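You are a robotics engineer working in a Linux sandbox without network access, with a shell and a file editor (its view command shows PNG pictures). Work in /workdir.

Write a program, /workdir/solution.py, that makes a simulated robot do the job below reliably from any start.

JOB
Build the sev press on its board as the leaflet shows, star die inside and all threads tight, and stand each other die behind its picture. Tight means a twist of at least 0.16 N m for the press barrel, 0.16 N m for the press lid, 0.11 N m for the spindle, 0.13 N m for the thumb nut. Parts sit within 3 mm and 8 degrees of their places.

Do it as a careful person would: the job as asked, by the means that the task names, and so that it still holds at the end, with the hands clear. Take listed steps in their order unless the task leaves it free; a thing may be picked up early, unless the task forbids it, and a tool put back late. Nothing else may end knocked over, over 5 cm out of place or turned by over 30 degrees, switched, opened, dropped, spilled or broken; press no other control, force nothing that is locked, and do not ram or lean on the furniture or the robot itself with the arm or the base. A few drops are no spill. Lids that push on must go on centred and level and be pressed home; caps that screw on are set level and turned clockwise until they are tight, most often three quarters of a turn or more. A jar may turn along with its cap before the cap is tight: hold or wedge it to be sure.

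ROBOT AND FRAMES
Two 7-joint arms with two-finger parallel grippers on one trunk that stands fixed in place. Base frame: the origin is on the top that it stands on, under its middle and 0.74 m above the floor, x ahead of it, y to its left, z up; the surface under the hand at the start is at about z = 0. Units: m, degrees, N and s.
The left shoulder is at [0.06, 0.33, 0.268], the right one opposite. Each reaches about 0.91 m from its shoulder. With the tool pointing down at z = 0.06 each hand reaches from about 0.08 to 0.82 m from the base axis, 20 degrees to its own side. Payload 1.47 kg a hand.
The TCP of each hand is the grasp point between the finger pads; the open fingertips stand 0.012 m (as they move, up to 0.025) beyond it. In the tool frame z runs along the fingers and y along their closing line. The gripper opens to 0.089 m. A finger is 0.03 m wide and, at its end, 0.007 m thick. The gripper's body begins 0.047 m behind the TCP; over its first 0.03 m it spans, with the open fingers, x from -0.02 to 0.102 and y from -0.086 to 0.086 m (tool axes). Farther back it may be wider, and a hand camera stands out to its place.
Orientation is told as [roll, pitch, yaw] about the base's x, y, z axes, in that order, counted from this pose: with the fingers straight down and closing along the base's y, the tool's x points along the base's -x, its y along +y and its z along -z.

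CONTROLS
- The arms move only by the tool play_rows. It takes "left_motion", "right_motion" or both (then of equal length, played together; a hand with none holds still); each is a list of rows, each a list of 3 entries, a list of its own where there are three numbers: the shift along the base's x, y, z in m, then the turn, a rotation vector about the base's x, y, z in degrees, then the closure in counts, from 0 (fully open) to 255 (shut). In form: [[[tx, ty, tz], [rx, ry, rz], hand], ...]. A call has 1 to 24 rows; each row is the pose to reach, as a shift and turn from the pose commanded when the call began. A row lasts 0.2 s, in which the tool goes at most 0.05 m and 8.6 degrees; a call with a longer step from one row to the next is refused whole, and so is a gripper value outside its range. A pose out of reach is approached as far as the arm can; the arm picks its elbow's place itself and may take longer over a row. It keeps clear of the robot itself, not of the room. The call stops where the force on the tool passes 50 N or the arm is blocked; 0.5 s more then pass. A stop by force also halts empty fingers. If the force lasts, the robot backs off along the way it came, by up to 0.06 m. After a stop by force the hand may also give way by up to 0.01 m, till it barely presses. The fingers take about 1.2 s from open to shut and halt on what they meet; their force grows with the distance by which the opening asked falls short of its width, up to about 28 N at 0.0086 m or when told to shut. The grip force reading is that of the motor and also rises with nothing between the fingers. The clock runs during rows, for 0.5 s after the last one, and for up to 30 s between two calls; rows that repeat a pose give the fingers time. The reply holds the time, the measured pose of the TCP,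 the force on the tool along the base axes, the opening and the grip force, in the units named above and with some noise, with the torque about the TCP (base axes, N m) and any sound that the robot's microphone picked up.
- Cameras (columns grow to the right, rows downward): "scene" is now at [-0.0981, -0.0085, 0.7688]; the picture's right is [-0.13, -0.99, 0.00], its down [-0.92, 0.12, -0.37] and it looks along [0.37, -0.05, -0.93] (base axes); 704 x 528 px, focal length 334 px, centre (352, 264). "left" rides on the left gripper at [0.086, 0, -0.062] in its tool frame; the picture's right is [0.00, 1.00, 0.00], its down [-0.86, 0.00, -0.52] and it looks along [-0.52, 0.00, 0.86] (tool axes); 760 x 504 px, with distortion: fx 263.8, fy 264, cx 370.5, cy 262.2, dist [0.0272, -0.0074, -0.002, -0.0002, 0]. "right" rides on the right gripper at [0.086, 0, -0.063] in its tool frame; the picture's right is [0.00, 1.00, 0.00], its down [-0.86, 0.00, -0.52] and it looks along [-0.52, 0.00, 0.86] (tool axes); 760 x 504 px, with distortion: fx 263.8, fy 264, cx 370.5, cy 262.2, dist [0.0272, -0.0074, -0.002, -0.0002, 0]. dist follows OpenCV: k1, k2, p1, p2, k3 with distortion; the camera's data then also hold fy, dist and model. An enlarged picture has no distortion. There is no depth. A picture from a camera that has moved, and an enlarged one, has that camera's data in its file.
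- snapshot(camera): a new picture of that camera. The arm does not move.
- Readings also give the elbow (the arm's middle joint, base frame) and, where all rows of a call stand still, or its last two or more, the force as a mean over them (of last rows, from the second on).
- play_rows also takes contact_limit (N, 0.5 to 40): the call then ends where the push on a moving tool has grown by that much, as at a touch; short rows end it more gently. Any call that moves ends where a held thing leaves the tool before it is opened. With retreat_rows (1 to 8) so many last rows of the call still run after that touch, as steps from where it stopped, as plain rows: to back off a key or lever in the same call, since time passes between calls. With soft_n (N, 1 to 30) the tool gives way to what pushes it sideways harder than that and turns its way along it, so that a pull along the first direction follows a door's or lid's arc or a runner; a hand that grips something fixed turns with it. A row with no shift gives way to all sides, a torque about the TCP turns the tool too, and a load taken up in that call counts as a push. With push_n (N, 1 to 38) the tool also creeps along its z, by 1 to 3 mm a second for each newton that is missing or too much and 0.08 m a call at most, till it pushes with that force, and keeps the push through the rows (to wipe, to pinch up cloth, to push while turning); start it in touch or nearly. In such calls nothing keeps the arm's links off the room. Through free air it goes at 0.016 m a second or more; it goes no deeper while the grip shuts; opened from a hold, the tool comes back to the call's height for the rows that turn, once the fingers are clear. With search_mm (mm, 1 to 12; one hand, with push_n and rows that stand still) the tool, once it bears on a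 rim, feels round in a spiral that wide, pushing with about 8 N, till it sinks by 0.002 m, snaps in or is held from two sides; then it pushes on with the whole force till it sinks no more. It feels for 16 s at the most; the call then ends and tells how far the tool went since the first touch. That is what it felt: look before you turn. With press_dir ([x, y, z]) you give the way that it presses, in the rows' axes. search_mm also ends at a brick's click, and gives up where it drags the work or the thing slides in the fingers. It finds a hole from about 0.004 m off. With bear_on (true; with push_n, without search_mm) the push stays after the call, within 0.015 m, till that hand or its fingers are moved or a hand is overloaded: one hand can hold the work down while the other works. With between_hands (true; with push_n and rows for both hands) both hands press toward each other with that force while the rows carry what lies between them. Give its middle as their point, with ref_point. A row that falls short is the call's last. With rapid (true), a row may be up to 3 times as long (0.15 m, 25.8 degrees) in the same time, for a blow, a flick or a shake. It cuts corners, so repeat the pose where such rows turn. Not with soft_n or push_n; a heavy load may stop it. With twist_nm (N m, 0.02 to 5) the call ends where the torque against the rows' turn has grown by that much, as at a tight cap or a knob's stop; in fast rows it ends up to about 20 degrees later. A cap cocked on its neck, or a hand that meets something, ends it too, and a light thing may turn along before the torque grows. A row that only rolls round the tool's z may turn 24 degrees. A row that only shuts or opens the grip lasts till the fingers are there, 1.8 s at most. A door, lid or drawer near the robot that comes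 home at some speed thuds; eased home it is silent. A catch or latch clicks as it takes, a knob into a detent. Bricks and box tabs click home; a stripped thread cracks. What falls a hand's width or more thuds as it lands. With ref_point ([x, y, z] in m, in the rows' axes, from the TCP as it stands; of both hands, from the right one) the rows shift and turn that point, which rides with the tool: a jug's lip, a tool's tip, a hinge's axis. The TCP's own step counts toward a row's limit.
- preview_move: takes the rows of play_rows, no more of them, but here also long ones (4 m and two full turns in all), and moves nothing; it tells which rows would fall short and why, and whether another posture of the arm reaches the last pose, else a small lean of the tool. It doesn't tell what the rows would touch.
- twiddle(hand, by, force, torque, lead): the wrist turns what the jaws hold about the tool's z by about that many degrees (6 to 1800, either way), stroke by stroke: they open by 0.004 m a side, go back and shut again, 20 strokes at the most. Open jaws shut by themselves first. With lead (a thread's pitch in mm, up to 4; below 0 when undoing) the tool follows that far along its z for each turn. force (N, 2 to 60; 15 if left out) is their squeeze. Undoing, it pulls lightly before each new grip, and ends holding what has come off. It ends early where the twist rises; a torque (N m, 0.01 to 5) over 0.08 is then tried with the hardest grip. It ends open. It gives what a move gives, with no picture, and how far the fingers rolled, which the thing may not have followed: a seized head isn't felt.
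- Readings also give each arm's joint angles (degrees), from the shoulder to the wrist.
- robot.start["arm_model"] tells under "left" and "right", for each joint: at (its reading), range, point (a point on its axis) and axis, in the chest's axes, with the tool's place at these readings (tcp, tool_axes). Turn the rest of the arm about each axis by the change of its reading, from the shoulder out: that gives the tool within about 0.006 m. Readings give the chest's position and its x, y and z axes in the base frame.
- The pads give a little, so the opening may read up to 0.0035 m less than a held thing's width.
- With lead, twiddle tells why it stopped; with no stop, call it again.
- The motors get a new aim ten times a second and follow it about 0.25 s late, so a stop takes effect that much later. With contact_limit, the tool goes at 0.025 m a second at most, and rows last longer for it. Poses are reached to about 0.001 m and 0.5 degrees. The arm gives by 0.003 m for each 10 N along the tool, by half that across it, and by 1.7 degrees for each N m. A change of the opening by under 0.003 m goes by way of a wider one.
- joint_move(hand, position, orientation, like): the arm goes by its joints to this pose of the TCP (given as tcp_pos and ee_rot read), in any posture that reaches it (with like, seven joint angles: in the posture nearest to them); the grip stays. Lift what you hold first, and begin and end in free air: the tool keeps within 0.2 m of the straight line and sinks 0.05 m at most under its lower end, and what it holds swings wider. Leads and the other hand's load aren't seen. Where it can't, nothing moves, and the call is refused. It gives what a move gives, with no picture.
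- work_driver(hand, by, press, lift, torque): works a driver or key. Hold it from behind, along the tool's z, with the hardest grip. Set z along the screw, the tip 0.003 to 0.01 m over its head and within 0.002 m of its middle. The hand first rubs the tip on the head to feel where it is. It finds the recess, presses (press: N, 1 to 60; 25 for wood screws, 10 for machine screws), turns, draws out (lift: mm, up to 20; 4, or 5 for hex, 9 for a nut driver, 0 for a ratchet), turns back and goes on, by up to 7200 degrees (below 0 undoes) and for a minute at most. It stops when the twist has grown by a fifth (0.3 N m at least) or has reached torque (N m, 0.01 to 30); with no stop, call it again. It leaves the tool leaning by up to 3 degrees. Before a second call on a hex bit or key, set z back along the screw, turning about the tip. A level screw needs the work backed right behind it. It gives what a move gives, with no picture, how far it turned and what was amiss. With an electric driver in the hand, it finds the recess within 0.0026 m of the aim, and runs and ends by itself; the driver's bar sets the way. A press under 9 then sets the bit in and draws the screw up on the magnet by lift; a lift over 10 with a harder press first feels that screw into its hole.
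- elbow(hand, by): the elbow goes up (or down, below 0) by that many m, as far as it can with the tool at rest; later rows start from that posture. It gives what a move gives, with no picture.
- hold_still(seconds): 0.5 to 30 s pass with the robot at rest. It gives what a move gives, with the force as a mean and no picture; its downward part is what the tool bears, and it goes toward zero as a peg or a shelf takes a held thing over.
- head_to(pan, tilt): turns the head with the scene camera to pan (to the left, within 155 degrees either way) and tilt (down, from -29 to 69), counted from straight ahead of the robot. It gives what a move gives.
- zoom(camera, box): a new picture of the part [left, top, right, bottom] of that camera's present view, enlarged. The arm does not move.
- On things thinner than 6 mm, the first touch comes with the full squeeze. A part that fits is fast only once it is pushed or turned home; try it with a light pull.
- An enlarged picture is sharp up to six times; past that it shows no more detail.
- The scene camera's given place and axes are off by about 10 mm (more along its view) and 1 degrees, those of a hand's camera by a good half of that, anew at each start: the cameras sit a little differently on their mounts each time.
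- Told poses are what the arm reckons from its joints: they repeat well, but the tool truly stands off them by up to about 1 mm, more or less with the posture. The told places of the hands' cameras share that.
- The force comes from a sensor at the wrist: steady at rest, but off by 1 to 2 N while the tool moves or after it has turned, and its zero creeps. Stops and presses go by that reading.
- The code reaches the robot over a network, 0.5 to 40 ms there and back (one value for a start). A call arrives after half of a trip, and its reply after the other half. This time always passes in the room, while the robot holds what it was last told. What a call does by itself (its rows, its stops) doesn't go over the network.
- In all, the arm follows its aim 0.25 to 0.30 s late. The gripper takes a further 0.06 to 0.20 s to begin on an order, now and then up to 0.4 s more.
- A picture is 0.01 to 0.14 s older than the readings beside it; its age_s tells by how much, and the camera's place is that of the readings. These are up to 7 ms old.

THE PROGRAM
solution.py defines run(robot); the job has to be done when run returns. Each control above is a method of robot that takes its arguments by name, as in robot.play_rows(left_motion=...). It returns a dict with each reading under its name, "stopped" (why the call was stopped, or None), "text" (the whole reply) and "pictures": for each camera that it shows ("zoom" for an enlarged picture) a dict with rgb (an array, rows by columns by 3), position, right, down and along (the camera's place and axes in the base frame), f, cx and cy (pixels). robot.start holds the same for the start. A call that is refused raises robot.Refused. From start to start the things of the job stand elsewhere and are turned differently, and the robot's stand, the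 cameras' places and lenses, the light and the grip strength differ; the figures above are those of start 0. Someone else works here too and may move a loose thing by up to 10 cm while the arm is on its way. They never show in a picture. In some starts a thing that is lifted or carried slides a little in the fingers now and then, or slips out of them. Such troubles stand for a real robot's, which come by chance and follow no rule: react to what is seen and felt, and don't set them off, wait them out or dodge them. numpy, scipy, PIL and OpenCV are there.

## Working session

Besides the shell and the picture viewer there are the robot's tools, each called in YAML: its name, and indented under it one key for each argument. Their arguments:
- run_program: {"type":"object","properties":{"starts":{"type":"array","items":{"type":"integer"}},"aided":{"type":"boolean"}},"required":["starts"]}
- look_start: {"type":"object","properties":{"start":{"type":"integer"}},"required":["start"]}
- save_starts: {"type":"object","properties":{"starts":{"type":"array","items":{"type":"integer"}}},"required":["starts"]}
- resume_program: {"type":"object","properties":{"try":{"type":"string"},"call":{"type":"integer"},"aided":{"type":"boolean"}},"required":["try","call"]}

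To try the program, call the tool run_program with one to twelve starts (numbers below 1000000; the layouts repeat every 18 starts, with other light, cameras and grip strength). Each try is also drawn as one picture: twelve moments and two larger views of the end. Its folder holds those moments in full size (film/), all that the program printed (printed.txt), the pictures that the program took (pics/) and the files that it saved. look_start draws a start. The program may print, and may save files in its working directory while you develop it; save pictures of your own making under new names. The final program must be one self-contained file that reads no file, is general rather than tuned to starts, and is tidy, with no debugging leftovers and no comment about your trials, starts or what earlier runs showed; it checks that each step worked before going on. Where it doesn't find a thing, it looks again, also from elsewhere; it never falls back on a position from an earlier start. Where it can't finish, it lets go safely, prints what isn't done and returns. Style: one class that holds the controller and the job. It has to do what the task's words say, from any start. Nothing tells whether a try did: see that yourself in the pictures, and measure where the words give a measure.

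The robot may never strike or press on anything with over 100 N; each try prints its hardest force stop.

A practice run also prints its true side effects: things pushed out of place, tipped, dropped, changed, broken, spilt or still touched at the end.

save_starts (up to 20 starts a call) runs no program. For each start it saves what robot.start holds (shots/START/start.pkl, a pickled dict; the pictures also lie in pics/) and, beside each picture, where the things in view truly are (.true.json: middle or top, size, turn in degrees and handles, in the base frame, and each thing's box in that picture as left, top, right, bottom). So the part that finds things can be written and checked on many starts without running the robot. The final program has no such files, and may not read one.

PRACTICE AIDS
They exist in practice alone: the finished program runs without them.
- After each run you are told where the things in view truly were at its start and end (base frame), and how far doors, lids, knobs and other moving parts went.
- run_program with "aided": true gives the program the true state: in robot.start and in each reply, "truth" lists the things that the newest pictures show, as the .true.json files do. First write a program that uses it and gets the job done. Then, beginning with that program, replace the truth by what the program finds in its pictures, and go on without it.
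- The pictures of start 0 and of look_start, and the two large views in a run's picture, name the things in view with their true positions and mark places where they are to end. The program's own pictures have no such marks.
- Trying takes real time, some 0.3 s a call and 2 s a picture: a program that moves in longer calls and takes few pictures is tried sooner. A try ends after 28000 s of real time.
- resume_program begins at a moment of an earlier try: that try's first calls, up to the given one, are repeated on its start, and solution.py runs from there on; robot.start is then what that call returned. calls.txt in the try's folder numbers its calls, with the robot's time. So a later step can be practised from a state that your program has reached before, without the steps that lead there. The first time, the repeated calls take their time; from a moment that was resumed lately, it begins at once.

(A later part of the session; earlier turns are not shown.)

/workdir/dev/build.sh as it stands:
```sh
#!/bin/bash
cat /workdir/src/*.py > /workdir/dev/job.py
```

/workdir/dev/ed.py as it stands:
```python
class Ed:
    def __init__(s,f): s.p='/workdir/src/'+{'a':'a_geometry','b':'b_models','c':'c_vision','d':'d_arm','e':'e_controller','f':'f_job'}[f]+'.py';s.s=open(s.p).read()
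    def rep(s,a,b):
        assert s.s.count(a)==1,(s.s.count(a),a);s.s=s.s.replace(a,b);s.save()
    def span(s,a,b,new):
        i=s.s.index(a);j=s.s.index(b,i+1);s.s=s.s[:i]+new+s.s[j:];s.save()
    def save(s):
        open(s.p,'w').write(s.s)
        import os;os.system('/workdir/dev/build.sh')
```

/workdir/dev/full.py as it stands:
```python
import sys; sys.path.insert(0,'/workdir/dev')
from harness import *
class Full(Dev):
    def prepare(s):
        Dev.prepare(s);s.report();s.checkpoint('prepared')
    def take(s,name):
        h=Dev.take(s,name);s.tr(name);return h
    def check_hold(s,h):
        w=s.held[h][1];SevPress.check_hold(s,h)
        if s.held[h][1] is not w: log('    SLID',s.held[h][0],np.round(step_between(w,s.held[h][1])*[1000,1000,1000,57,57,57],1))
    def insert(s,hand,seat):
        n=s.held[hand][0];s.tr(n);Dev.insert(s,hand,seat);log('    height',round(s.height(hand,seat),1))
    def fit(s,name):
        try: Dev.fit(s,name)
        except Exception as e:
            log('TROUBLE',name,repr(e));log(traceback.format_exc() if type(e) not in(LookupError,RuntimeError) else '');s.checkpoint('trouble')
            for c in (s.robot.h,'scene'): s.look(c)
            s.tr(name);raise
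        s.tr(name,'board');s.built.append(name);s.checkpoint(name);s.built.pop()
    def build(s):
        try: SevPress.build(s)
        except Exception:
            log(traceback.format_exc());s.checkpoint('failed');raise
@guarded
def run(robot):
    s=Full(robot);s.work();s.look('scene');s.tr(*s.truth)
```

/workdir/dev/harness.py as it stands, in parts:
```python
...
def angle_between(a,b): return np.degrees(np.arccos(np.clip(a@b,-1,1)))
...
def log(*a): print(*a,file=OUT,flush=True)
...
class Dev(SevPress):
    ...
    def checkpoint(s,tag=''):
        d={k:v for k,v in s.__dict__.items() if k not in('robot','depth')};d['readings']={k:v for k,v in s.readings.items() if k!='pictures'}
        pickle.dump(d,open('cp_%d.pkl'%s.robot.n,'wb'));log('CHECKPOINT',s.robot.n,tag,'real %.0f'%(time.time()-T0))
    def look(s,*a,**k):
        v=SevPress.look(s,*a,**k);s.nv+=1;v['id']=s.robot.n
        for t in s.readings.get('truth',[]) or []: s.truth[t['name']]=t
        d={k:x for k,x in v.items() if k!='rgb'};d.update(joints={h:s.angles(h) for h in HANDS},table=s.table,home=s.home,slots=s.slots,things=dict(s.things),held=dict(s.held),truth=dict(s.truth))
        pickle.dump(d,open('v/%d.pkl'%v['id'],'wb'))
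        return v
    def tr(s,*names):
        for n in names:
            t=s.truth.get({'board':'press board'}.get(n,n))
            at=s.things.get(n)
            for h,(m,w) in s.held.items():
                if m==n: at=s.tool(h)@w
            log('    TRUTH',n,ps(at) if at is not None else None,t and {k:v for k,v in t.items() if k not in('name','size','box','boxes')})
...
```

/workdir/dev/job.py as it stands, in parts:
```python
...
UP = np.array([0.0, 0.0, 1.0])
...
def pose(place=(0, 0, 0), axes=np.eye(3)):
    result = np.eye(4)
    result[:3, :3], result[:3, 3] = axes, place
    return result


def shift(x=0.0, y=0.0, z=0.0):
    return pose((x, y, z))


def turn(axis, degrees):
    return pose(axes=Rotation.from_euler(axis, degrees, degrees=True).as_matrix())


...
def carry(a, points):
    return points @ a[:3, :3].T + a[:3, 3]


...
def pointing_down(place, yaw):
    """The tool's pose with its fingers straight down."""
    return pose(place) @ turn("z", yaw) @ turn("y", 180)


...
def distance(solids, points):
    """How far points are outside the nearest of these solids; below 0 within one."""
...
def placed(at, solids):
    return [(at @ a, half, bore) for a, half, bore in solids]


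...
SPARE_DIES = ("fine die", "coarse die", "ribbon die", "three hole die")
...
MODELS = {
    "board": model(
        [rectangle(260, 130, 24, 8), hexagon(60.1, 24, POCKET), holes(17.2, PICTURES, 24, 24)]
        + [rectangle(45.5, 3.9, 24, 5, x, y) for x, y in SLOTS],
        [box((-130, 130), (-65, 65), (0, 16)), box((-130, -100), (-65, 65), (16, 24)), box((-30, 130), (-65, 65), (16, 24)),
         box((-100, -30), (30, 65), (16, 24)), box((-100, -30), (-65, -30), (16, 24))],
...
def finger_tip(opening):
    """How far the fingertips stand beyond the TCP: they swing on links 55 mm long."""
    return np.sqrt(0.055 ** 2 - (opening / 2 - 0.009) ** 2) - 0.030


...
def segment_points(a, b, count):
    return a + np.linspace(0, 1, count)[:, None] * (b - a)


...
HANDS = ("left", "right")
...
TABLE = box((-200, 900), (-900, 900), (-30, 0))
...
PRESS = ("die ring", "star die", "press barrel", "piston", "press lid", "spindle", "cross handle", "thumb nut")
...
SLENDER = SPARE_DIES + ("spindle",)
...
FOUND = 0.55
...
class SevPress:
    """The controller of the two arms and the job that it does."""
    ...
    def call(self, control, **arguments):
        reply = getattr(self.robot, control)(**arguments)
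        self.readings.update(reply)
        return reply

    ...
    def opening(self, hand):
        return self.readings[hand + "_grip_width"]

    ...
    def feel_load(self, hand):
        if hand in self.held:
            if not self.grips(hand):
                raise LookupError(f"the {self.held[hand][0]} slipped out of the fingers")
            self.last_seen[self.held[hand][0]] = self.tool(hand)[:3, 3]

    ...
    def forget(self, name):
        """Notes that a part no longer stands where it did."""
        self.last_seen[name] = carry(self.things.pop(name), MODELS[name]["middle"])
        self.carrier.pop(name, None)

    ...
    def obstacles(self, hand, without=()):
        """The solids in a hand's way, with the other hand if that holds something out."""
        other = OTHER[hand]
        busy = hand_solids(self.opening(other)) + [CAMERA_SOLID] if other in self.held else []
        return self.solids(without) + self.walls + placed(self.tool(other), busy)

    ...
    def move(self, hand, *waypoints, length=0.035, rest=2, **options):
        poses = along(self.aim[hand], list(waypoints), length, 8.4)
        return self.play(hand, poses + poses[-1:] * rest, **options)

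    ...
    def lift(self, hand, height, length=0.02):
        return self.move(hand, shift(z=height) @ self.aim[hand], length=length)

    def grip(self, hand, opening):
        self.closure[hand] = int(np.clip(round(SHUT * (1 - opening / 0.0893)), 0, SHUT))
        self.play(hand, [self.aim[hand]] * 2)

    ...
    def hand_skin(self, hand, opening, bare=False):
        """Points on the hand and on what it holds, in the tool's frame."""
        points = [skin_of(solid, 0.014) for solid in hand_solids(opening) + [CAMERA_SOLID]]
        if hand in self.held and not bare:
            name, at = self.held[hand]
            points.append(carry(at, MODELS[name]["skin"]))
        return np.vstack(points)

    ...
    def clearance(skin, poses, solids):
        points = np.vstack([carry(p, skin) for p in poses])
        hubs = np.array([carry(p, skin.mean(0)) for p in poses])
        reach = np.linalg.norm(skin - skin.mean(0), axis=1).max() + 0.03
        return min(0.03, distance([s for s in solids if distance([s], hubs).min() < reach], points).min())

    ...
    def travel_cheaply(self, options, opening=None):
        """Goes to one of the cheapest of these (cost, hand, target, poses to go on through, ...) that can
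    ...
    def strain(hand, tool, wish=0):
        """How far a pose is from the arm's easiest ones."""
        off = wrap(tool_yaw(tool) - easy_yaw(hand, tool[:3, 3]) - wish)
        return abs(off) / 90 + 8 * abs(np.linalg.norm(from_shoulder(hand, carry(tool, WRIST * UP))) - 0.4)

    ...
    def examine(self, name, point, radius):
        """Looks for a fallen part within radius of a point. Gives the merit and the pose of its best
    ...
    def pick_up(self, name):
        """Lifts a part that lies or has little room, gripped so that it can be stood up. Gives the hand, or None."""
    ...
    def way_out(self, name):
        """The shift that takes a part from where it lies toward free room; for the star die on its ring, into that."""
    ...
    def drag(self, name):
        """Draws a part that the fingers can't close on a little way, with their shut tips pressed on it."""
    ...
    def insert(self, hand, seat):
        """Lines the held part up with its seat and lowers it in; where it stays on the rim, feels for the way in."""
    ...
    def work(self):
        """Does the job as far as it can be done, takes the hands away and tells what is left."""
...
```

```bash
cd /workdir/dev; export OMP_NUM_THREADS=1 OPENBLAS_NUM_THREADS=1; python3 - <<'E'
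from ed import Ed
e=Ed('f')
e.span('    def drag(self, name):','    def set_down','''    def drag(self, name):
        """Draws a part that the fingers can't close on a little way, with their shut tips pressed on it."""
        shape, at, way = MODELS[name], self.things[name], self.way_out(name)
        middle, top = carry(at, shape["middle"]), carry(at, shape["skin"])[:, 2].max()
        column = segment_points(np.r_[middle[:2], top], middle, 20)
        touch = column[np.argmax(np.r_[distance(placed(at, shape["solids"]), column[:-1]) < 0.001, True])]
        skin, options = self.hand_skin(None, 0), []
        for hand, yaw, lean in itertools.product(HANDS, range(0, 360, 20), (0, -25, 25, 45)):
            tool = pointing_down(touch, yaw) @ turn("y", lean) @ shift(x=0.012 * np.sign(lean), z=-finger_tip(0))
            room = self.clearance(skin, [pose(share * way + 0.003 * UP) @ tool for share in (0, 0.5, 1)], self.obstacles(hand, [name]) + [TABLE])
            if room > 0.0015:
                options.append((self.strain(hand, tool) + 200 * max(0, 0.01 - room) + abs(lean) / 10, hand,
                                shift(z=top - touch[2] + 0.03) @ tool, [tool, pose(way) @ tool]))
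        chosen = self.travel_cheaply(options, 0.001)
        if chosen is None:
            raise RuntimeError(f"can't get at the {name}")
        _, hand, above, (tool, _) = chosen
        self.forget(name)
        self.move(hand, shift(z=-0.002) @ tool, length=0.003, contact_limit=3)
        self.move(hand, pose(way) @ self.aim[hand], length=0.002, rest=5, push_n=4, soft_n=12, press_dir=[0, 0, -1])
        self.move(hand, pose(way) @ above, length=0.01)

''')
E
cat > /tmp/f2.py <<'E'
import sys;sys.path.insert(0,'/workdir/dev')
from job import *
for l in (-25,25):
    t=pointing_down((0,0,0),0)@turn('y',l)@shift(x=0.012*np.sign(l),z=-finger_tip(0))
    p=carry(t,np.array([[x,0,finger_tip(0)] for x in (-.015,.015)]));print(l,p.round(4))
E
python3 /tmp/f2.py; cd ..; python3 dev/fake.py "[0]" all "nut side"
```

```text
-25 [[ 0.0245  0.      0.0114]
 [-0.0027  0.     -0.0013]]
25 [[ 0.0027  0.     -0.0013]
 [-0.0245  0.      0.0114]]
 0 thumb nut    side r316 gap  5 DRAG [35. 35.  0.] 4s
1 cases; longest 4
```

```bash
cd /workdir/dev; cat > slip.py <<'E'
import sys; sys.path.insert(0,'/workdir/dev')
from harness import *
import full
class Slip(full.Full):
    def drop(s,hand,why):
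        name=s.held[hand][0];del s.plan[name];rng=s.rng;slim=name in SLENDER+('star die','piston')
        k=rng.uniform(0.3,1,2)*rng.choice([-1,1],2)*(8 if slim or why=='seat' else 20)
        if s.aim[hand][2,3]<0.12: s.lift(hand,0.03)
        hold=s.held.pop(hand);a=s.aim[hand]
        s.move(hand,a@turn('y',k[0])@turn('x',k[1]),rest=1);s.grip(hand,s.opening(hand)+0.006);s.call('hold_still',seconds=1.5);s.grip(hand,0)
        s.move(hand,a,rest=1);s.held[hand]=hold;s.last_seen[name]=s.tool(hand)[:3,3]
        log('SLIP',name,why,'z%.0f'%(a[2,3]*1000));s.feel_load(hand)
    def lift_off(s,hand,name,within):
        Dev.lift_off(s,hand,name,within);s.tr(name)
        if s.plan.get(name)=='lift': s.drop(hand,'lift')
    def bring(s,hand):
        name=s.held[hand][0];s.carrying=s.plan.get(name)=='carry'
        try: r=Dev.bring(s,hand)
        finally: s.carrying=False
        if s.plan.get(name)=='seat': s.drop(hand,'seat')
        return r
    def play(s,hand,poses,**o):
        if s.carrying and hand in s.held and len(poses)>8 and np.linalg.norm((poses[-1]-poses[0])[:2,3])>0.08:
            s.carrying=False;n=int(len(poses)*s.rng.uniform(.2,.8));SevPress.play(s,hand,poses[:n]+poses[n-1:n]*2,**o);s.drop(hand,'carry');poses=poses[n:]
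        return SevPress.play(s,hand,poses,**o)
    def settle(s,name,at):
        SevPress.settle(s,name,at);t=s.truth[name];at=s.things[name]
        log('FOUND',name,'err',np.round((carry(at,MODELS[name]['middle'])-t['centre'])*1000,1),'tilt %.0f true %.0f'%(angle_between(at[:3,2],UP),t['tilt']),'z%.0f'%(t['centre'][2]*1000),s.carrier.get(name,''))
        s.checkpoint('found')
def start(robot,plan=None):
    me=int(os.getcwd().split('start')[-1]);s=Slip(robot);s.rng=np.random.default_rng(me);s.carrying=False
    names=[SPARE_DIES[me%4]]+[PRESS[i] for i in sorted(s.rng.choice(8,3,replace=False))]
    s.plan=plan or {n:s.rng.choice(['lift','lift','carry','seat']) for n in names};log('PLAN',s.plan);return s
@guarded
def run(robot):
    s=start(robot);s.work();s.look('scene');s.tr(*s.truth)
E
cat > rs.sh <<'E'
#!/bin/bash
for d in /workdir/runs/$(printf %03d $1)_*; do echo "== $(basename $d)"; grep 'TROUBLE\|^FOUND\|^RESULT\|^SLIP\|CHECKPOINT.*\(dropped\|trouble\|failed\)\|^real\|REFUSED\|> hand_over\|> pick_up\|> drag\|> set_down\|> examine\|PRINT\|^[A-Za-z]*Error' $d/out.txt | sed 's/CHECKPOINT//; s/ real [0-9]*$//; s/press //; s/LookupError//; s/^ *> //; s/^examine.*/ex/; s/^pick_up.*/pick/; s/TROUBLE.*slipped out.*/slipped/; s/ trouble$//; s/PRINT The is built.*/DONE/; s/^FOUND [a-z ]* err/FOUND/; s/  */ /g' | uniq -c | sed 's/^ *1 //; s/^ *//' | tr '\n' ';' | sed 's/;SLIP/\n SLIP/g'; echo; done
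E
cat > ../solution.py <<'E'
import sys; sys.path.insert(0,'/workdir/dev')
from slip import run
E
cd ..; python3 -c "import solution"
```

```text
(no output)
```

run_program:
  starts: [54,55,56,57,58,59,60,61,62,63,64,65]
  aided: true

```text
start 54: the program ran to its end; ended at 896 s after 578 calls; force stops 0; side effects: none; picture: runs/033_start54/film.png
truly, at the start (base frame, m): press board middle [0.193, -0.095, 0.012], turned -89.0 degrees; die ring middle [0.334, 0.004, 0.01], turned -114.0 degrees; fine die middle [0.301, -0.31, 0.029], turned -90.0 degrees; coarse die middle [0.181, -0.31, 0.029], turned -90.0 degrees; ribbon die middle [0.361, -0.311, 0.029], turned -90.0 degrees; three hole die middle [0.241, -0.31, 0.029], turned -90.0 degrees; star die middle [0.261, -0.462, 0.026], turned -81.0 degrees; piston middle [0.417, 0.103, 0.037], turned 88.0 degrees; cross handle middle [0.134, 0.084, 0.008], turned 19.0 degrees; press barrel middle [0.285, 0.353, 0.048], turned 51.0 degrees; press lid middle [0.037, 0.183, 0.014], turned 149.0 degrees; spindle middle [0.34, -0.449, 0.062], turned -81.0 degrees; thumb nut middle [0.258, 0.127, 0.01], turned -106.0 degrees; sev press leaflet middle [0.524, -0.153, 0.133], turned -93.0 degrees; die holder middle [0.271, -0.31, 0.009], turned -90.0 degrees; parts holder middle [0.301, -0.455, 0.02], turned -81.0 degrees
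truly, at the end (base frame, m): press board middle [0.193, -0.095, 0.012], turned -89.0 degrees; die ring middle [0.192, -0.031, 0.026], turned -29.0 degrees; fine die middle [0.234, -0.12, 0.035], turned -89.0 degrees; coarse die middle [0.235, -0.187, 0.035], turned -88.0 degrees; ribbon die middle [0.177, -0.121, 0.035], turned 91.0 degrees; three hole die middle [0.178, -0.188, 0.035], turned -89.0 degrees; star die middle [0.189, -0.033, 0.028], turned 87.0 degrees; piston middle [0.417, 0.103, 0.037], turned 88.0 degrees; cross handle middle [0.134, 0.084, 0.008], turned 19.0 degrees; press barrel middle [0.285, 0.353, 0.048], turned 51.0 degrees; press lid middle [0.037, 0.183, 0.014], turned 149.0 degrees; spindle middle [0.34, -0.449, 0.062], turned -81.0 degrees; thumb nut middle [0.258, 0.127, 0.01], turned -106.0 degrees; parts holder middle [0.301, -0.455, 0.02], turned -81.0 degrees; die holder middle [0.301, -0.307, 0.009], turned -90.0 degrees; sev press leaflet middle [0.524, -0.153, 0.133], turned -93.0 degrees

start 55: the program ran to its end; ended at 1502 s after 993 calls; force stops 0; side effects: none; picture: runs/033_start55/film.png
truly, at the start (base frame, m): press board middle [0.297, 0.061, 0.012], turned -95.0 degrees; die ring middle [0.325, 0.349, 0.01], turned -50.0 degrees; fine die middle [0.346, -0.154, 0.029], turned -101.0 degrees; coarse die middle [0.228, -0.131, 0.029], turned -101.0 degrees; ribbon die middle [0.405, -0.165, 0.029], turned -101.0 degrees; three hole die middle [0.287, -0.142, 0.029], turned -101.0 degrees; star die middle [0.289, -0.321, 0.026], turned -67.0 degrees; piston middle [0.301, 0.254, 0.037], turned -69.0 degrees; cross handle middle [0.462, 0.169, 0.008], turned 51.0 degrees; press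 barrel middle [0.143, 0.224, 0.048], turned -127.0 degrees; press lid middle [0.29, 0.523, 0.014], turned -83.0 degrees; spindle middle [0.362, -0.29, 0.062], turned -67.0 degrees; thumb nut middle [0.507, 0.418, 0.01], turned -147.0 degrees; die holder middle [0.316, -0.148, 0.009], turned -101.0 degrees; sev press leaflet middle [0.641, 0.106, 0.133], turned -93.0 degrees; parts holder middle [0.326, -0.305, 0.02], turned -67.0 degrees
truly, at the end (base frame, m): press board middle [0.297, 0.061, 0.012], turned -95.0 degrees; die ring middle [0.302, 0.126, 0.026], turned -97.0 degrees; fine die middle [0.335, 0.033, 0.035], turned -95.0 degrees; coarse die middle [0.328, -0.034, 0.035], turned -95.0 degrees; ribbon die middle [0.276, 0.038, 0.035], turned -95.0 degrees; three hole die middle [0.273, -0.029, 0.035], turned 85.0 degrees; piston middle [0.303, 0.125, 0.059], turned -101.0 degrees; cross handle middle [0.462, 0.169, 0.008], turned 51.0 degrees; press barrel middle [0.302, 0.126, 0.07], turned -53.0 degrees; press lid middle [0.302, 0.126, 0.12], turned -89.0 degrees; spindle middle [0.294, 0.047, 0.037], turned 169.0 degrees; thumb nut middle [0.507, 0.418, 0.01], turned -147.0 degrees; parts holder middle [0.325, -0.305, 0.02], turned -67.0 degrees

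start 56: the program ran to its end; ended at 3428 s after 1386 calls; force stops 0; side effects: none; picture: runs/033_start56/film.png
truly, at the start (base frame, m): press board middle [0.311, 0.012, 0.012], turned -112.0 degrees; die ring middle [0.298, 0.338, 0.01], turned -17.0 degrees; fine die middle [0.34, -0.215, 0.029], turned -66.0 degrees; coarse die middle [0.231, -0.264, 0.029], turned -66.0 degrees; ribbon die middle [0.395, -0.19, 0.029], turned -66.0 degrees; three hole die middle [0.286, -0.24, 0.029], turned -66.0 degrees; star die middle [0.26, -0.363, 0.026], turned -94.0 degrees; piston middle [0.147, 0.216, 0.037], turned 174.0 degrees; cross handle middle [0.324, 0.195, 0.008], turned 3.0 degrees; press barrel middle [0.487, 0.343, 0.048], turned 177.0 degrees; press lid middle [0.497, 0.04, 0.014], turned 83.0 degrees; spindle middle [0.34, -0.368, 0.062], turned -94.0 degrees; thumb nut middle [0.257, 0.253, 0.01], turned 160.0 degrees; die holder middle [0.313, -0.227, 0.009], turned -66.0 degrees; parts holder middle [0.3, -0.366, 0.02], turned -94.0 degrees; sev press leaflet middle [0.658, 0.003, 0.133], turned -94.0 degrees
truly, at the end (base frame, m):

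start 57: the program ran to its end; ended at 1527 s after 744 calls; force stops 0; side effects: none; picture: runs/033_start57/film.png
truly, at the start (base frame, m): press board middle [0.35, -0.127, 0.012], turned -94.0 degrees; die ring middle [0.484, 0.241, 0.01], turned 98.0 degrees; fine die middle [0.302, -0.323, 0.029], turned -85.0 degrees; coarse die middle [0.183, -0.333, 0.029], turned -85.0 degrees; ribbon die middle [0.362, -0.318, 0.029], turned -85.0 degrees; three hole die middle [0.242, -0.328, 0.029], turned -85.0 degrees; piston middle [0.232, -0.103, 0.037], turned 9.0 degrees; cross handle middle [0.356, 0.159, 0.008], turned -88.0 degrees; press barrel middle [0.133, 0.091, 0.048], turned 77.0 degrees; press lid middle [0.225, 0.246, 0.014], turned 118.0 degrees; thumb nut middle [0.253, 0.107, 0.01], turned -166.0 degrees; sev press leaflet middle [0.551, -0.12, 0.133], turned -94.0 degrees; parts holder middle [0.218, -0.468, 0.02], turned -82.0 degrees; die holder middle [0.272, -0.326, 0.009], turned -85.0 degrees
truly, at the end (base frame, m): press board middle [0.349, -0.126, 0.012], turned -94.0 degrees; die ring middle [0.353, -0.061, 0.026], turned 84.0 degrees; fine die middle [0.387, -0.153, 0.036], turned 87.0 degrees; coarse die middle [0.383, -0.22, 0.035], turned -94.0 degrees; ribbon die middle [0.33, -0.15, 0.036], turned 86.0 degrees; three hole die middle [0.326, -0.217, 0.036], turned 87.0 degrees; cross handle middle [0.353, -0.061, 0.182], turned -97.0 degrees; press barrel middle [0.353, -0.061, 0.07], turned 125.0 degrees; press lid middle [0.353, -0.061, 0.119], turned -17.0 degrees; spindle middle [0.353, -0.061, 0.146], turned 85.0 degrees; thumb nut middle [0.353, -0.061, 0.196], turned -157.0 degrees; parts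 holder middle [0.218, -0.468, 0.02], turned -82.0 degrees; die holder middle [0.301, -0.327, 0.009], turned -85.0 degrees

start 58: the program ran to its end; ended at 3485 s after 1469 calls; force stops 0; side effects: none; picture: runs/033_start58/film.png
truly, at the start (base frame, m): press board middle [0.306, 0.065, 0.012], turned -97.0 degrees; die ring middle [0.448, 0.078, 0.01], turned -179.0 degrees; fine die middle [0.417, -0.139, 0.029], turned -97.0 degrees; coarse die middle [0.298, -0.125, 0.029], turned -97.0 degrees; ribbon die middle [0.477, -0.147, 0.029], turned -97.0 degrees; three hole die middle [0.358, -0.132, 0.029], turned -97.0 degrees; star die middle [0.294, -0.277, 0.026], turned -95.0 degrees; piston middle [0.371, 0.518, 0.037], turned -129.0 degrees; cross handle middle [0.422, 0.245, 0.008], turned 8.0 degrees; press barrel middle [0.268, 0.34, 0.048], turned 169.0 degrees; press lid middle [0.359, 0.343, 0.014], turned 128.0 degrees; spindle middle [0.373, -0.283, 0.062], turned -95.0 degrees; thumb nut middle [0.204, 0.335, 0.01], turned -54.0 degrees; sev press leaflet middle [0.639, 0.177, 0.133], turned -94.0 degrees; die holder middle [0.388, -0.136, 0.009], turned -97.0 degrees; parts holder middle [0.333, -0.28, 0.02], turned -95.0 degrees
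truly, at the end (base frame, m):

start 59: the program ran to its end; ended at 790 s after 490 calls; force stops 0; side effects: none; picture: runs/033_start59/film.png
truly, at the start (base frame, m): press board middle [0.365, -0.197, 0.012], turned -96.0 degrees; die ring middle [0.137, 0.146, 0.01], turned -53.0 degrees; fine die middle [0.383, -0.43, 0.029], turned -77.0 degrees; coarse die middle [0.266, -0.456, 0.029], turned -77.0 degrees; ribbon die middle [0.442, -0.416, 0.029], turned -77.0 degrees; three hole die middle [0.325, -0.443, 0.029], turned -77.0 degrees; star die middle [0.435, -0.569, 0.026], turned -91.0 degrees; piston middle [0.233, -0.121, 0.037], turned -57.0 degrees; cross handle middle [0.464, 0.046, 0.008], turned 161.0 degrees; press barrel middle [0.097, 0.016, 0.048], turned -48.0 degrees; press lid middle [0.323, 0.153, 0.014], turned 74.0 degrees; spindle middle [0.515, -0.57, 0.062], turned -91.0 degrees; thumb nut middle [0.22, -0.014, 0.01], turned 161.0 degrees; sev press leaflet middle [0.646, -0.267, 0.133], turned -96.0 degrees; die holder middle [0.354, -0.436, 0.009], turned -77.0 degrees; parts holder middle [0.475, -0.57, 0.02], turned -91.0 degrees
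truly, at the end (base frame, m): press board middle [0.365, -0.197, 0.012], turned -96.0 degrees; die ring middle [0.372, -0.132, 0.026], turned -38.0 degrees; fine die middle [0.403, -0.226, 0.035], turned 84.0 degrees; coarse die middle [0.396, -0.293, 0.035], turned 83.0 degrees; ribbon die middle [0.346, -0.22, 0.036], turned 84.0 degrees; three hole die middle [0.338, -0.287, 0.036], turned 84.0 degrees; cross handle middle [0.464, 0.046, 0.008], turned 161.0 degrees; press barrel middle [0.372, -0.132, 0.07], turned 28.0 degrees; press lid middle [0.321, -0.563, 0.014], turned 15.0 degrees; spindle middle [0.515, -0.57, 0.062], turned -91.0 degrees; thumb nut middle [0.22, -0.014, 0.01], turned 161.0 degrees; header post middle [0.363, 0.69, 0.099], turned -90.0 degrees; die holder middle [0.353, -0.438, 0.009], turned -78.0 degrees; header post middle [0.413, 0.69, 0.099], turned -90.0 degrees; parts holder middle [0.475, -0.57, 0.02], turned -91.0 degrees; organic garam masala box middle [0.218, 0.7, 0.055], turned -92.0 degrees

start 60: the program ran to its end; ended at 3451 s after 2088 calls; force stops 0; side effects: none; picture: runs/033_start60/film.png
truly, at the start (base frame, m): press board middle [0.218, -0.03, 0.012], turned -93.0 degrees; die ring middle [0.378, 0.315, 0.01], turned 5.0 degrees; fine die middle [0.318, -0.218, 0.029], turned -88.0 degrees; coarse die middle [0.198, -0.222, 0.029], turned -88.0 degrees; ribbon die middle [0.378, -0.216, 0.029], turned -88.0 degrees; three hole die middle [0.258, -0.22, 0.029], turned -88.0 degrees; star die middle [0.199, -0.329, 0.026], turned -97.0 degrees; piston middle [0.354, -0.042, 0.037], turned 77.0 degrees; cross handle middle [0.366, 0.192, 0.008], turned -134.0 degrees;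 press barrel middle [0.167, 0.222, 0.048], turned 13.0 degrees; press lid middle [0.189, 0.448, 0.014], turned -103.0 degrees; spindle middle [0.278, -0.338, 0.062], turned -97.0 degrees; thumb nut middle [0.189, 0.289, 0.01], turned -9.0 degrees; sev press leaflet middle [0.541, -0.137, 0.133], turned -97.0 degrees; die holder middle [0.288, -0.219, 0.009], turned -88.0 degrees; parts holder middle [0.238, -0.333, 0.02], turned -97.0 degrees
truly, at the end (base frame, m): press board middle [0.214, -0.026, 0.012], turned -93.0 degrees; die ring middle [0.218, 0.039, 0.026], turned -33.0 degrees; fine die middle [0.317, -0.219, 0.029], turned -88.0 degrees; coarse die middle [0.25, -0.12, 0.035], turned -92.0 degrees; ribbon die middle [0.196, -0.05, 0.035], turned -93.0 degrees; three hole die middle [0.193, -0.117, 0.035], turned -93.0 degrees; star die middle [0.221, 0.039, 0.029], turned -42.0 degrees; piston middle [0.354, -0.042, 0.037], turned 77.0 degrees; cross handle middle [0.366, 0.192, 0.008], turned -134.0 degrees; press barrel middle [0.167, 0.222, 0.048], turned 13.0 degrees; press lid middle [0.2, 0.441, 0.014], turned -102.0 degrees; spindle middle [0.278, -0.338, 0.062], turned -97.0 degrees; thumb nut middle [0.189, 0.289, 0.01], turned -9.0 degrees; parts holder middle [0.238, -0.333, 0.02], turned -97.0 degrees; die holder middle [0.288, -0.219, 0.009], turned -88.0 degrees

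start 61: the program ran to its end; ended at 3253 s after 1286 calls; force stops 0; side effects: none; picture: runs/033_start61/film.png
truly, at the start (base frame, m): press board middle [0.311, -0.025, 0.012], turned -107.0 degrees; die ring middle [0.37, 0.386, 0.01], turned 0.0 degrees; fine die middle [0.335, -0.253, 0.029], turned -89.0 degrees; coarse die middle [0.216, -0.255, 0.029], turned -89.0 degrees; ribbon die middle [0.395, -0.252, 0.029], turned -89.0 degrees; three hole die middle [0.276, -0.254, 0.029], turned -89.0 degrees; star die middle [0.238, -0.38, 0.026], turned -117.0 degrees; piston middle [0.582, 0.169, 0.037], turned 140.0 degrees; cross handle middle [0.459, -0.029, 0.008], turned 96.0 degrees; press barrel middle [0.563, 0.314, 0.048], turned -84.0 degrees; press lid middle [0.325, 0.199, 0.014], turned 113.0 degrees; spindle middle [0.309, -0.417, 0.062], turned -117.0 degrees; thumb nut middle [0.276, 0.269, 0.01], turned 169.0 degrees; sev press leaflet middle [0.618, -0.095, 0.133], turned -86.0 degrees; die holder middle [0.306, -0.253, 0.009], turned -89.0 degrees; parts holder middle [0.273, -0.399, 0.02], turned -117.0 degrees
truly, at the end (base frame, m): press board middle [0.311, -0.026, 0.012], turned -107.0 degrees; die ring middle [0.331, 0.037, 0.026], turned -47.0 degrees; fine die middle [0.343, -0.062, 0.036], turned -107.0 degrees; coarse die middle [0.302, -0.112, 0.026], turned -102.0 degrees; ribbon die middle [0.288, -0.045, 0.036], turned -107.0 degrees; three hole die middle [0.268, -0.108, 0.036], turned -107.0 degrees; star die middle [0.331, 0.037, 0.021], turned -42.0 degrees; piston middle [0.582, 0.169, 0.037], turned 140.0 degrees; cross handle middle [0.459, -0.029, 0.008], turned 96.0 degrees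; press barrel middle [0.44, 0.24, 0.048], turned -169.0 degrees; press lid middle [0.391, 0.161, 0.014], turned 109.0 degrees; spindle middle [0.309, -0.417, 0.062], turned -117.0 degrees; thumb nut middle [0.276, 0.269, 0.01], turned 169.0 degrees; parts holder middle [0.273, -0.399, 0.02], turned -117.0 degrees; die holder middle [0.305, -0.253, 0.009], turned -89.0 degrees

start 62: the program ran to its end; ended at 3128 s after 1289 calls; force stops 0; side effects: none; picture: runs/033_start62/film.png
truly, at the start (base frame, m): press board middle [0.344, -0.026, 0.012], turned 98.0 degrees; die ring middle [0.12, 0.198, 0.01], turned 42.0 degrees; fine die middle [0.395, -0.236, 0.029], turned -76.0 degrees; coarse die middle [0.279, -0.265, 0.029], turned -76.0 degrees; ribbon die middle [0.453, -0.222, 0.029], turned -76.0 degrees; three hole die middle [0.337, -0.251, 0.029], turned -76.0 degrees; star die middle [0.294, -0.379, 0.026], turned -105.0 degrees; piston middle [0.191, -0.111, 0.037], turned 64.0 degrees; cross handle middle [0.205, 0.116, 0.008], turned 95.0 degrees; press barrel middle [0.481, -0.052, 0.048], turned -68.0 degrees; press lid middle [0.361, 0.187, 0.014], turned -92.0 degrees; spindle middle [0.372, -0.399, 0.062], turned -105.0 degrees; thumb nut middle [0.479, 0.339, 0.01], turned -167.0 degrees; die holder middle [0.366, -0.243, 0.009], turned -76.0 degrees; sev press leaflet middle [0.648, 0.042, 0.133], turned -96.0 degrees; parts holder middle [0.333, -0.389, 0.02], turned -105.0 degrees
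truly, at the end (base frame, m): press board middle [0.343, -0.027, 0.012], turned 99.0 degrees; die ring middle [0.352, -0.092, 0.026], turned 39.0 degrees; fine die middle [0.299, -0.009, 0.036], turned -81.0 degrees; coarse die middle [0.29, 0.057, 0.036], turned -81.0 degrees; ribbon die middle [0.356, 0.0, 0.035], turned 99.0 degrees; three hole die middle [0.346, 0.066, 0.036], turned -82.0 degrees; star die middle [0.353, -0.092, 0.021], turned 41.0 degrees; piston middle [0.191, -0.111, 0.037], turned 64.0 degrees; cross handle middle [0.205, 0.116, 0.008], turned 95.0 degrees; press barrel middle [0.52, -0.359, 0.048], turned -162.0 degrees; press lid middle [0.361, 0.187, 0.014], turned -92.0 degrees; spindle middle [0.372, -0.399, 0.062], turned -104.0 degrees; thumb nut middle [0.479, 0.339, 0.01], turned -167.0 degrees; parts holder middle [0.333, -0.389, 0.02], turned -104.0 degrees; die holder middle [0.365, -0.243, 0.009], turned -76.0 degrees

start 63: the program ran to its end; ended at 3181 s after 1298 calls; force stops 0; side effects: none; picture: runs/033_start63/film.png
truly, at the start (base frame, m): press board middle [0.338, 0.07, 0.012], turned -90.0 degrees; die ring middle [0.401, 0.498, 0.01], turned -136.0 degrees; fine die middle [0.324, -0.154, 0.029], turned -101.0 degrees; coarse die middle [0.206, -0.131, 0.029], turned -101.0 degrees; ribbon die middle [0.383, -0.166, 0.029], turned -101.0 degrees; three hole die middle [0.265, -0.143, 0.029], turned -101.0 degrees; star die middle [0.238, -0.319, 0.026], turned -63.0 degrees; piston middle [0.206, 0.202, 0.037], turned 172.0 degrees; cross handle middle [0.27, 0.328, 0.008], turned -45.0 degrees; press barrel middle [0.469, 0.11, 0.048], turned -22.0 degrees; press lid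 middle [0.375, 0.298, 0.014], turned 170.0 degrees; spindle middle [0.309, -0.283, 0.062], turned -63.0 degrees; thumb nut middle [0.395, 0.396, 0.01], turned -170.0 degrees; sev press leaflet middle [0.628, 0.157, 0.133], turned -87.0 degrees; die holder middle [0.295, -0.148, 0.009], turned -101.0 degrees; parts holder middle [0.273, -0.301, 0.02], turned -63.0 degrees
truly, at the end (base frame, m): press board middle [0.338, 0.07, 0.012], turned -90.0 degrees; die ring middle [0.339, 0.135, 0.026], turned 91.0 degrees; fine die middle [0.38, 0.044, 0.035], turned -90.0 degrees; coarse die middle [0.378, -0.022, 0.036], turned -90.0 degrees; ribbon die middle [0.322, 0.045, 0.036], turned -90.0 degrees; three hole die middle [0.321, -0.022, 0.036], turned -90.0 degrees; star die middle [0.34, 0.134, 0.021], turned -155.0 degrees; piston middle [0.206, 0.202, 0.037], turned 172.0 degrees; cross handle middle [0.27, 0.328, 0.008], turned -45.0 degrees; press barrel middle [0.48, -0.322, 0.048], turned -46.0 degrees; press lid middle [0.375, 0.298, 0.014], turned 170.0 degrees; spindle middle [0.309, -0.283, 0.062], turned -63.0 degrees; thumb nut middle [0.395, 0.396, 0.01], turned -170.0 degrees; parts holder middle [0.273, -0.301, 0.02], turned -63.0 degrees

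start 64: the program ran to its end; ended at 1451 s after 709 calls; force stops 0; side effects: none; picture: runs/033_start64/film.png
truly, at the start (base frame, m): press board middle [0.265, -0.089, 0.012], turned -89.0 degrees; die ring middle [0.389, 0.121, 0.01], turned -24.0 degrees; fine die middle [0.3, -0.294, 0.029], turned -93.0 degrees; coarse die middle [0.18, -0.287, 0.029], turned -93.0 degrees; ribbon die middle [0.36, -0.297, 0.029], turned -93.0 degrees; three hole die middle [0.24, -0.29, 0.029], turned -93.0 degrees; star die middle [0.247, -0.428, 0.026], turned -75.0 degrees; piston middle [0.122, -0.079, 0.037], turned 81.0 degrees; cross handle middle [0.397, -0.029, 0.008], turned -112.0 degrees; press barrel middle [0.382, 0.248, 0.048], turned 152.0 degrees; press lid middle [0.228, 0.212, 0.014], turned -158.0 degrees; spindle middle [0.324, -0.407, 0.062], turned -75.0 degrees; thumb nut middle [0.425, 0.353, 0.01], turned 55.0 degrees; sev press leaflet middle [0.602, -0.019, 0.133], turned -94.0 degrees; die holder middle [0.27, -0.292, 0.009], turned -93.0 degrees; parts holder middle [0.286, -0.417, 0.02], turned -75.0 degrees
truly, at the end (base frame, m): press board middle [0.265, -0.089, 0.012], turned -89.0 degrees; die ring middle [0.264, -0.024, 0.026], turned -91.0 degrees; fine die middle [0.306, -0.114, 0.036], turned 91.0 degrees; coarse die middle [0.308, -0.18, 0.035], turned -89.0 degrees; ribbon die middle [0.249, -0.115, 0.035], turned -89.0 degrees; three hole die middle [0.25, -0.181, 0.036], turned -89.0 degrees; cross handle middle [0.265, -0.024, 0.182], turned -88.0 degrees; press barrel middle [0.264, -0.024, 0.07], turned 163.0 degrees; press lid middle [0.264, -0.024, 0.12], turned -87.0 degrees; spindle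 middle [0.264, -0.024, 0.147], turned 91.0 degrees; thumb nut middle [0.264, -0.024, 0.196], turned -15.0 degrees; parts holder middle [0.286, -0.417, 0.02], turned -75.0 degrees; die holder middle [0.292, -0.284, 0.009], turned -93.0 degrees

start 65: the program ran to its end; ended at 1474 s after 755 calls; force stops 0; side effects: none; picture: runs/033_start65/film.png
truly, at the start (base frame, m): press board middle [0.309, 0.077, 0.012], turned -94.0 degrees; die ring middle [0.279, 0.511, 0.01], turned 166.0 degrees; fine die middle [0.333, -0.156, 0.029], turned -87.0 degrees; coarse die middle [0.213, -0.162, 0.029], turned -87.0 degrees; ribbon die middle [0.393, -0.153, 0.029], turned -87.0 degrees; three hole die middle [0.273, -0.159, 0.029], turned -87.0 degrees; star die middle [0.227, -0.274, 0.026], turned -116.0 degrees; piston middle [0.365, 0.413, 0.037], turned 32.0 degrees; cross handle middle [0.493, -0.02, 0.008], turned 82.0 degrees; press barrel middle [0.367, 0.282, 0.048], turned 160.0 degrees; press lid middle [0.498, 0.377, 0.014], turned 92.0 degrees; spindle middle [0.298, -0.31, 0.062], turned -116.0 degrees; thumb nut middle [0.268, 0.256, 0.01], turned 127.0 degrees; die holder middle [0.303, -0.157, 0.009], turned -87.0 degrees; sev press leaflet middle [0.66, 0.106, 0.133], turned -88.0 degrees; parts holder middle [0.263, -0.292, 0.02], turned -116.0 degrees
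truly, at the end (base frame, m): press board middle [0.31, 0.077, 0.012], turned -94.0 degrees; die ring middle [0.314, 0.142, 0.026], turned 84.0 degrees; fine die middle [0.348, 0.05, 0.036], turned -93.0 degrees; coarse die middle [0.343, -0.017, 0.035], turned 86.0 degrees; ribbon die middle [0.291, 0.053, 0.036], turned -93.0 degrees; three hole die middle [0.287, -0.013, 0.035], turned -94.0 degrees; piston middle [0.314, 0.142, 0.059], turned -22.0 degrees; cross handle middle [0.314, 0.142, 0.182], turned 86.0 degrees; press barrel middle [0.314, 0.142, 0.07], turned -163.0 degrees; press lid middle [0.314, 0.142, 0.12], turned -169.0 degrees; spindle middle [0.314, 0.142, 0.147], turned -3.0 degrees; thumb nut middle [0.314, 0.142, 0.196], turned -99.0 degrees; parts holder middle [0.263, -0.292, 0.02], turned -116.0 degrees
```

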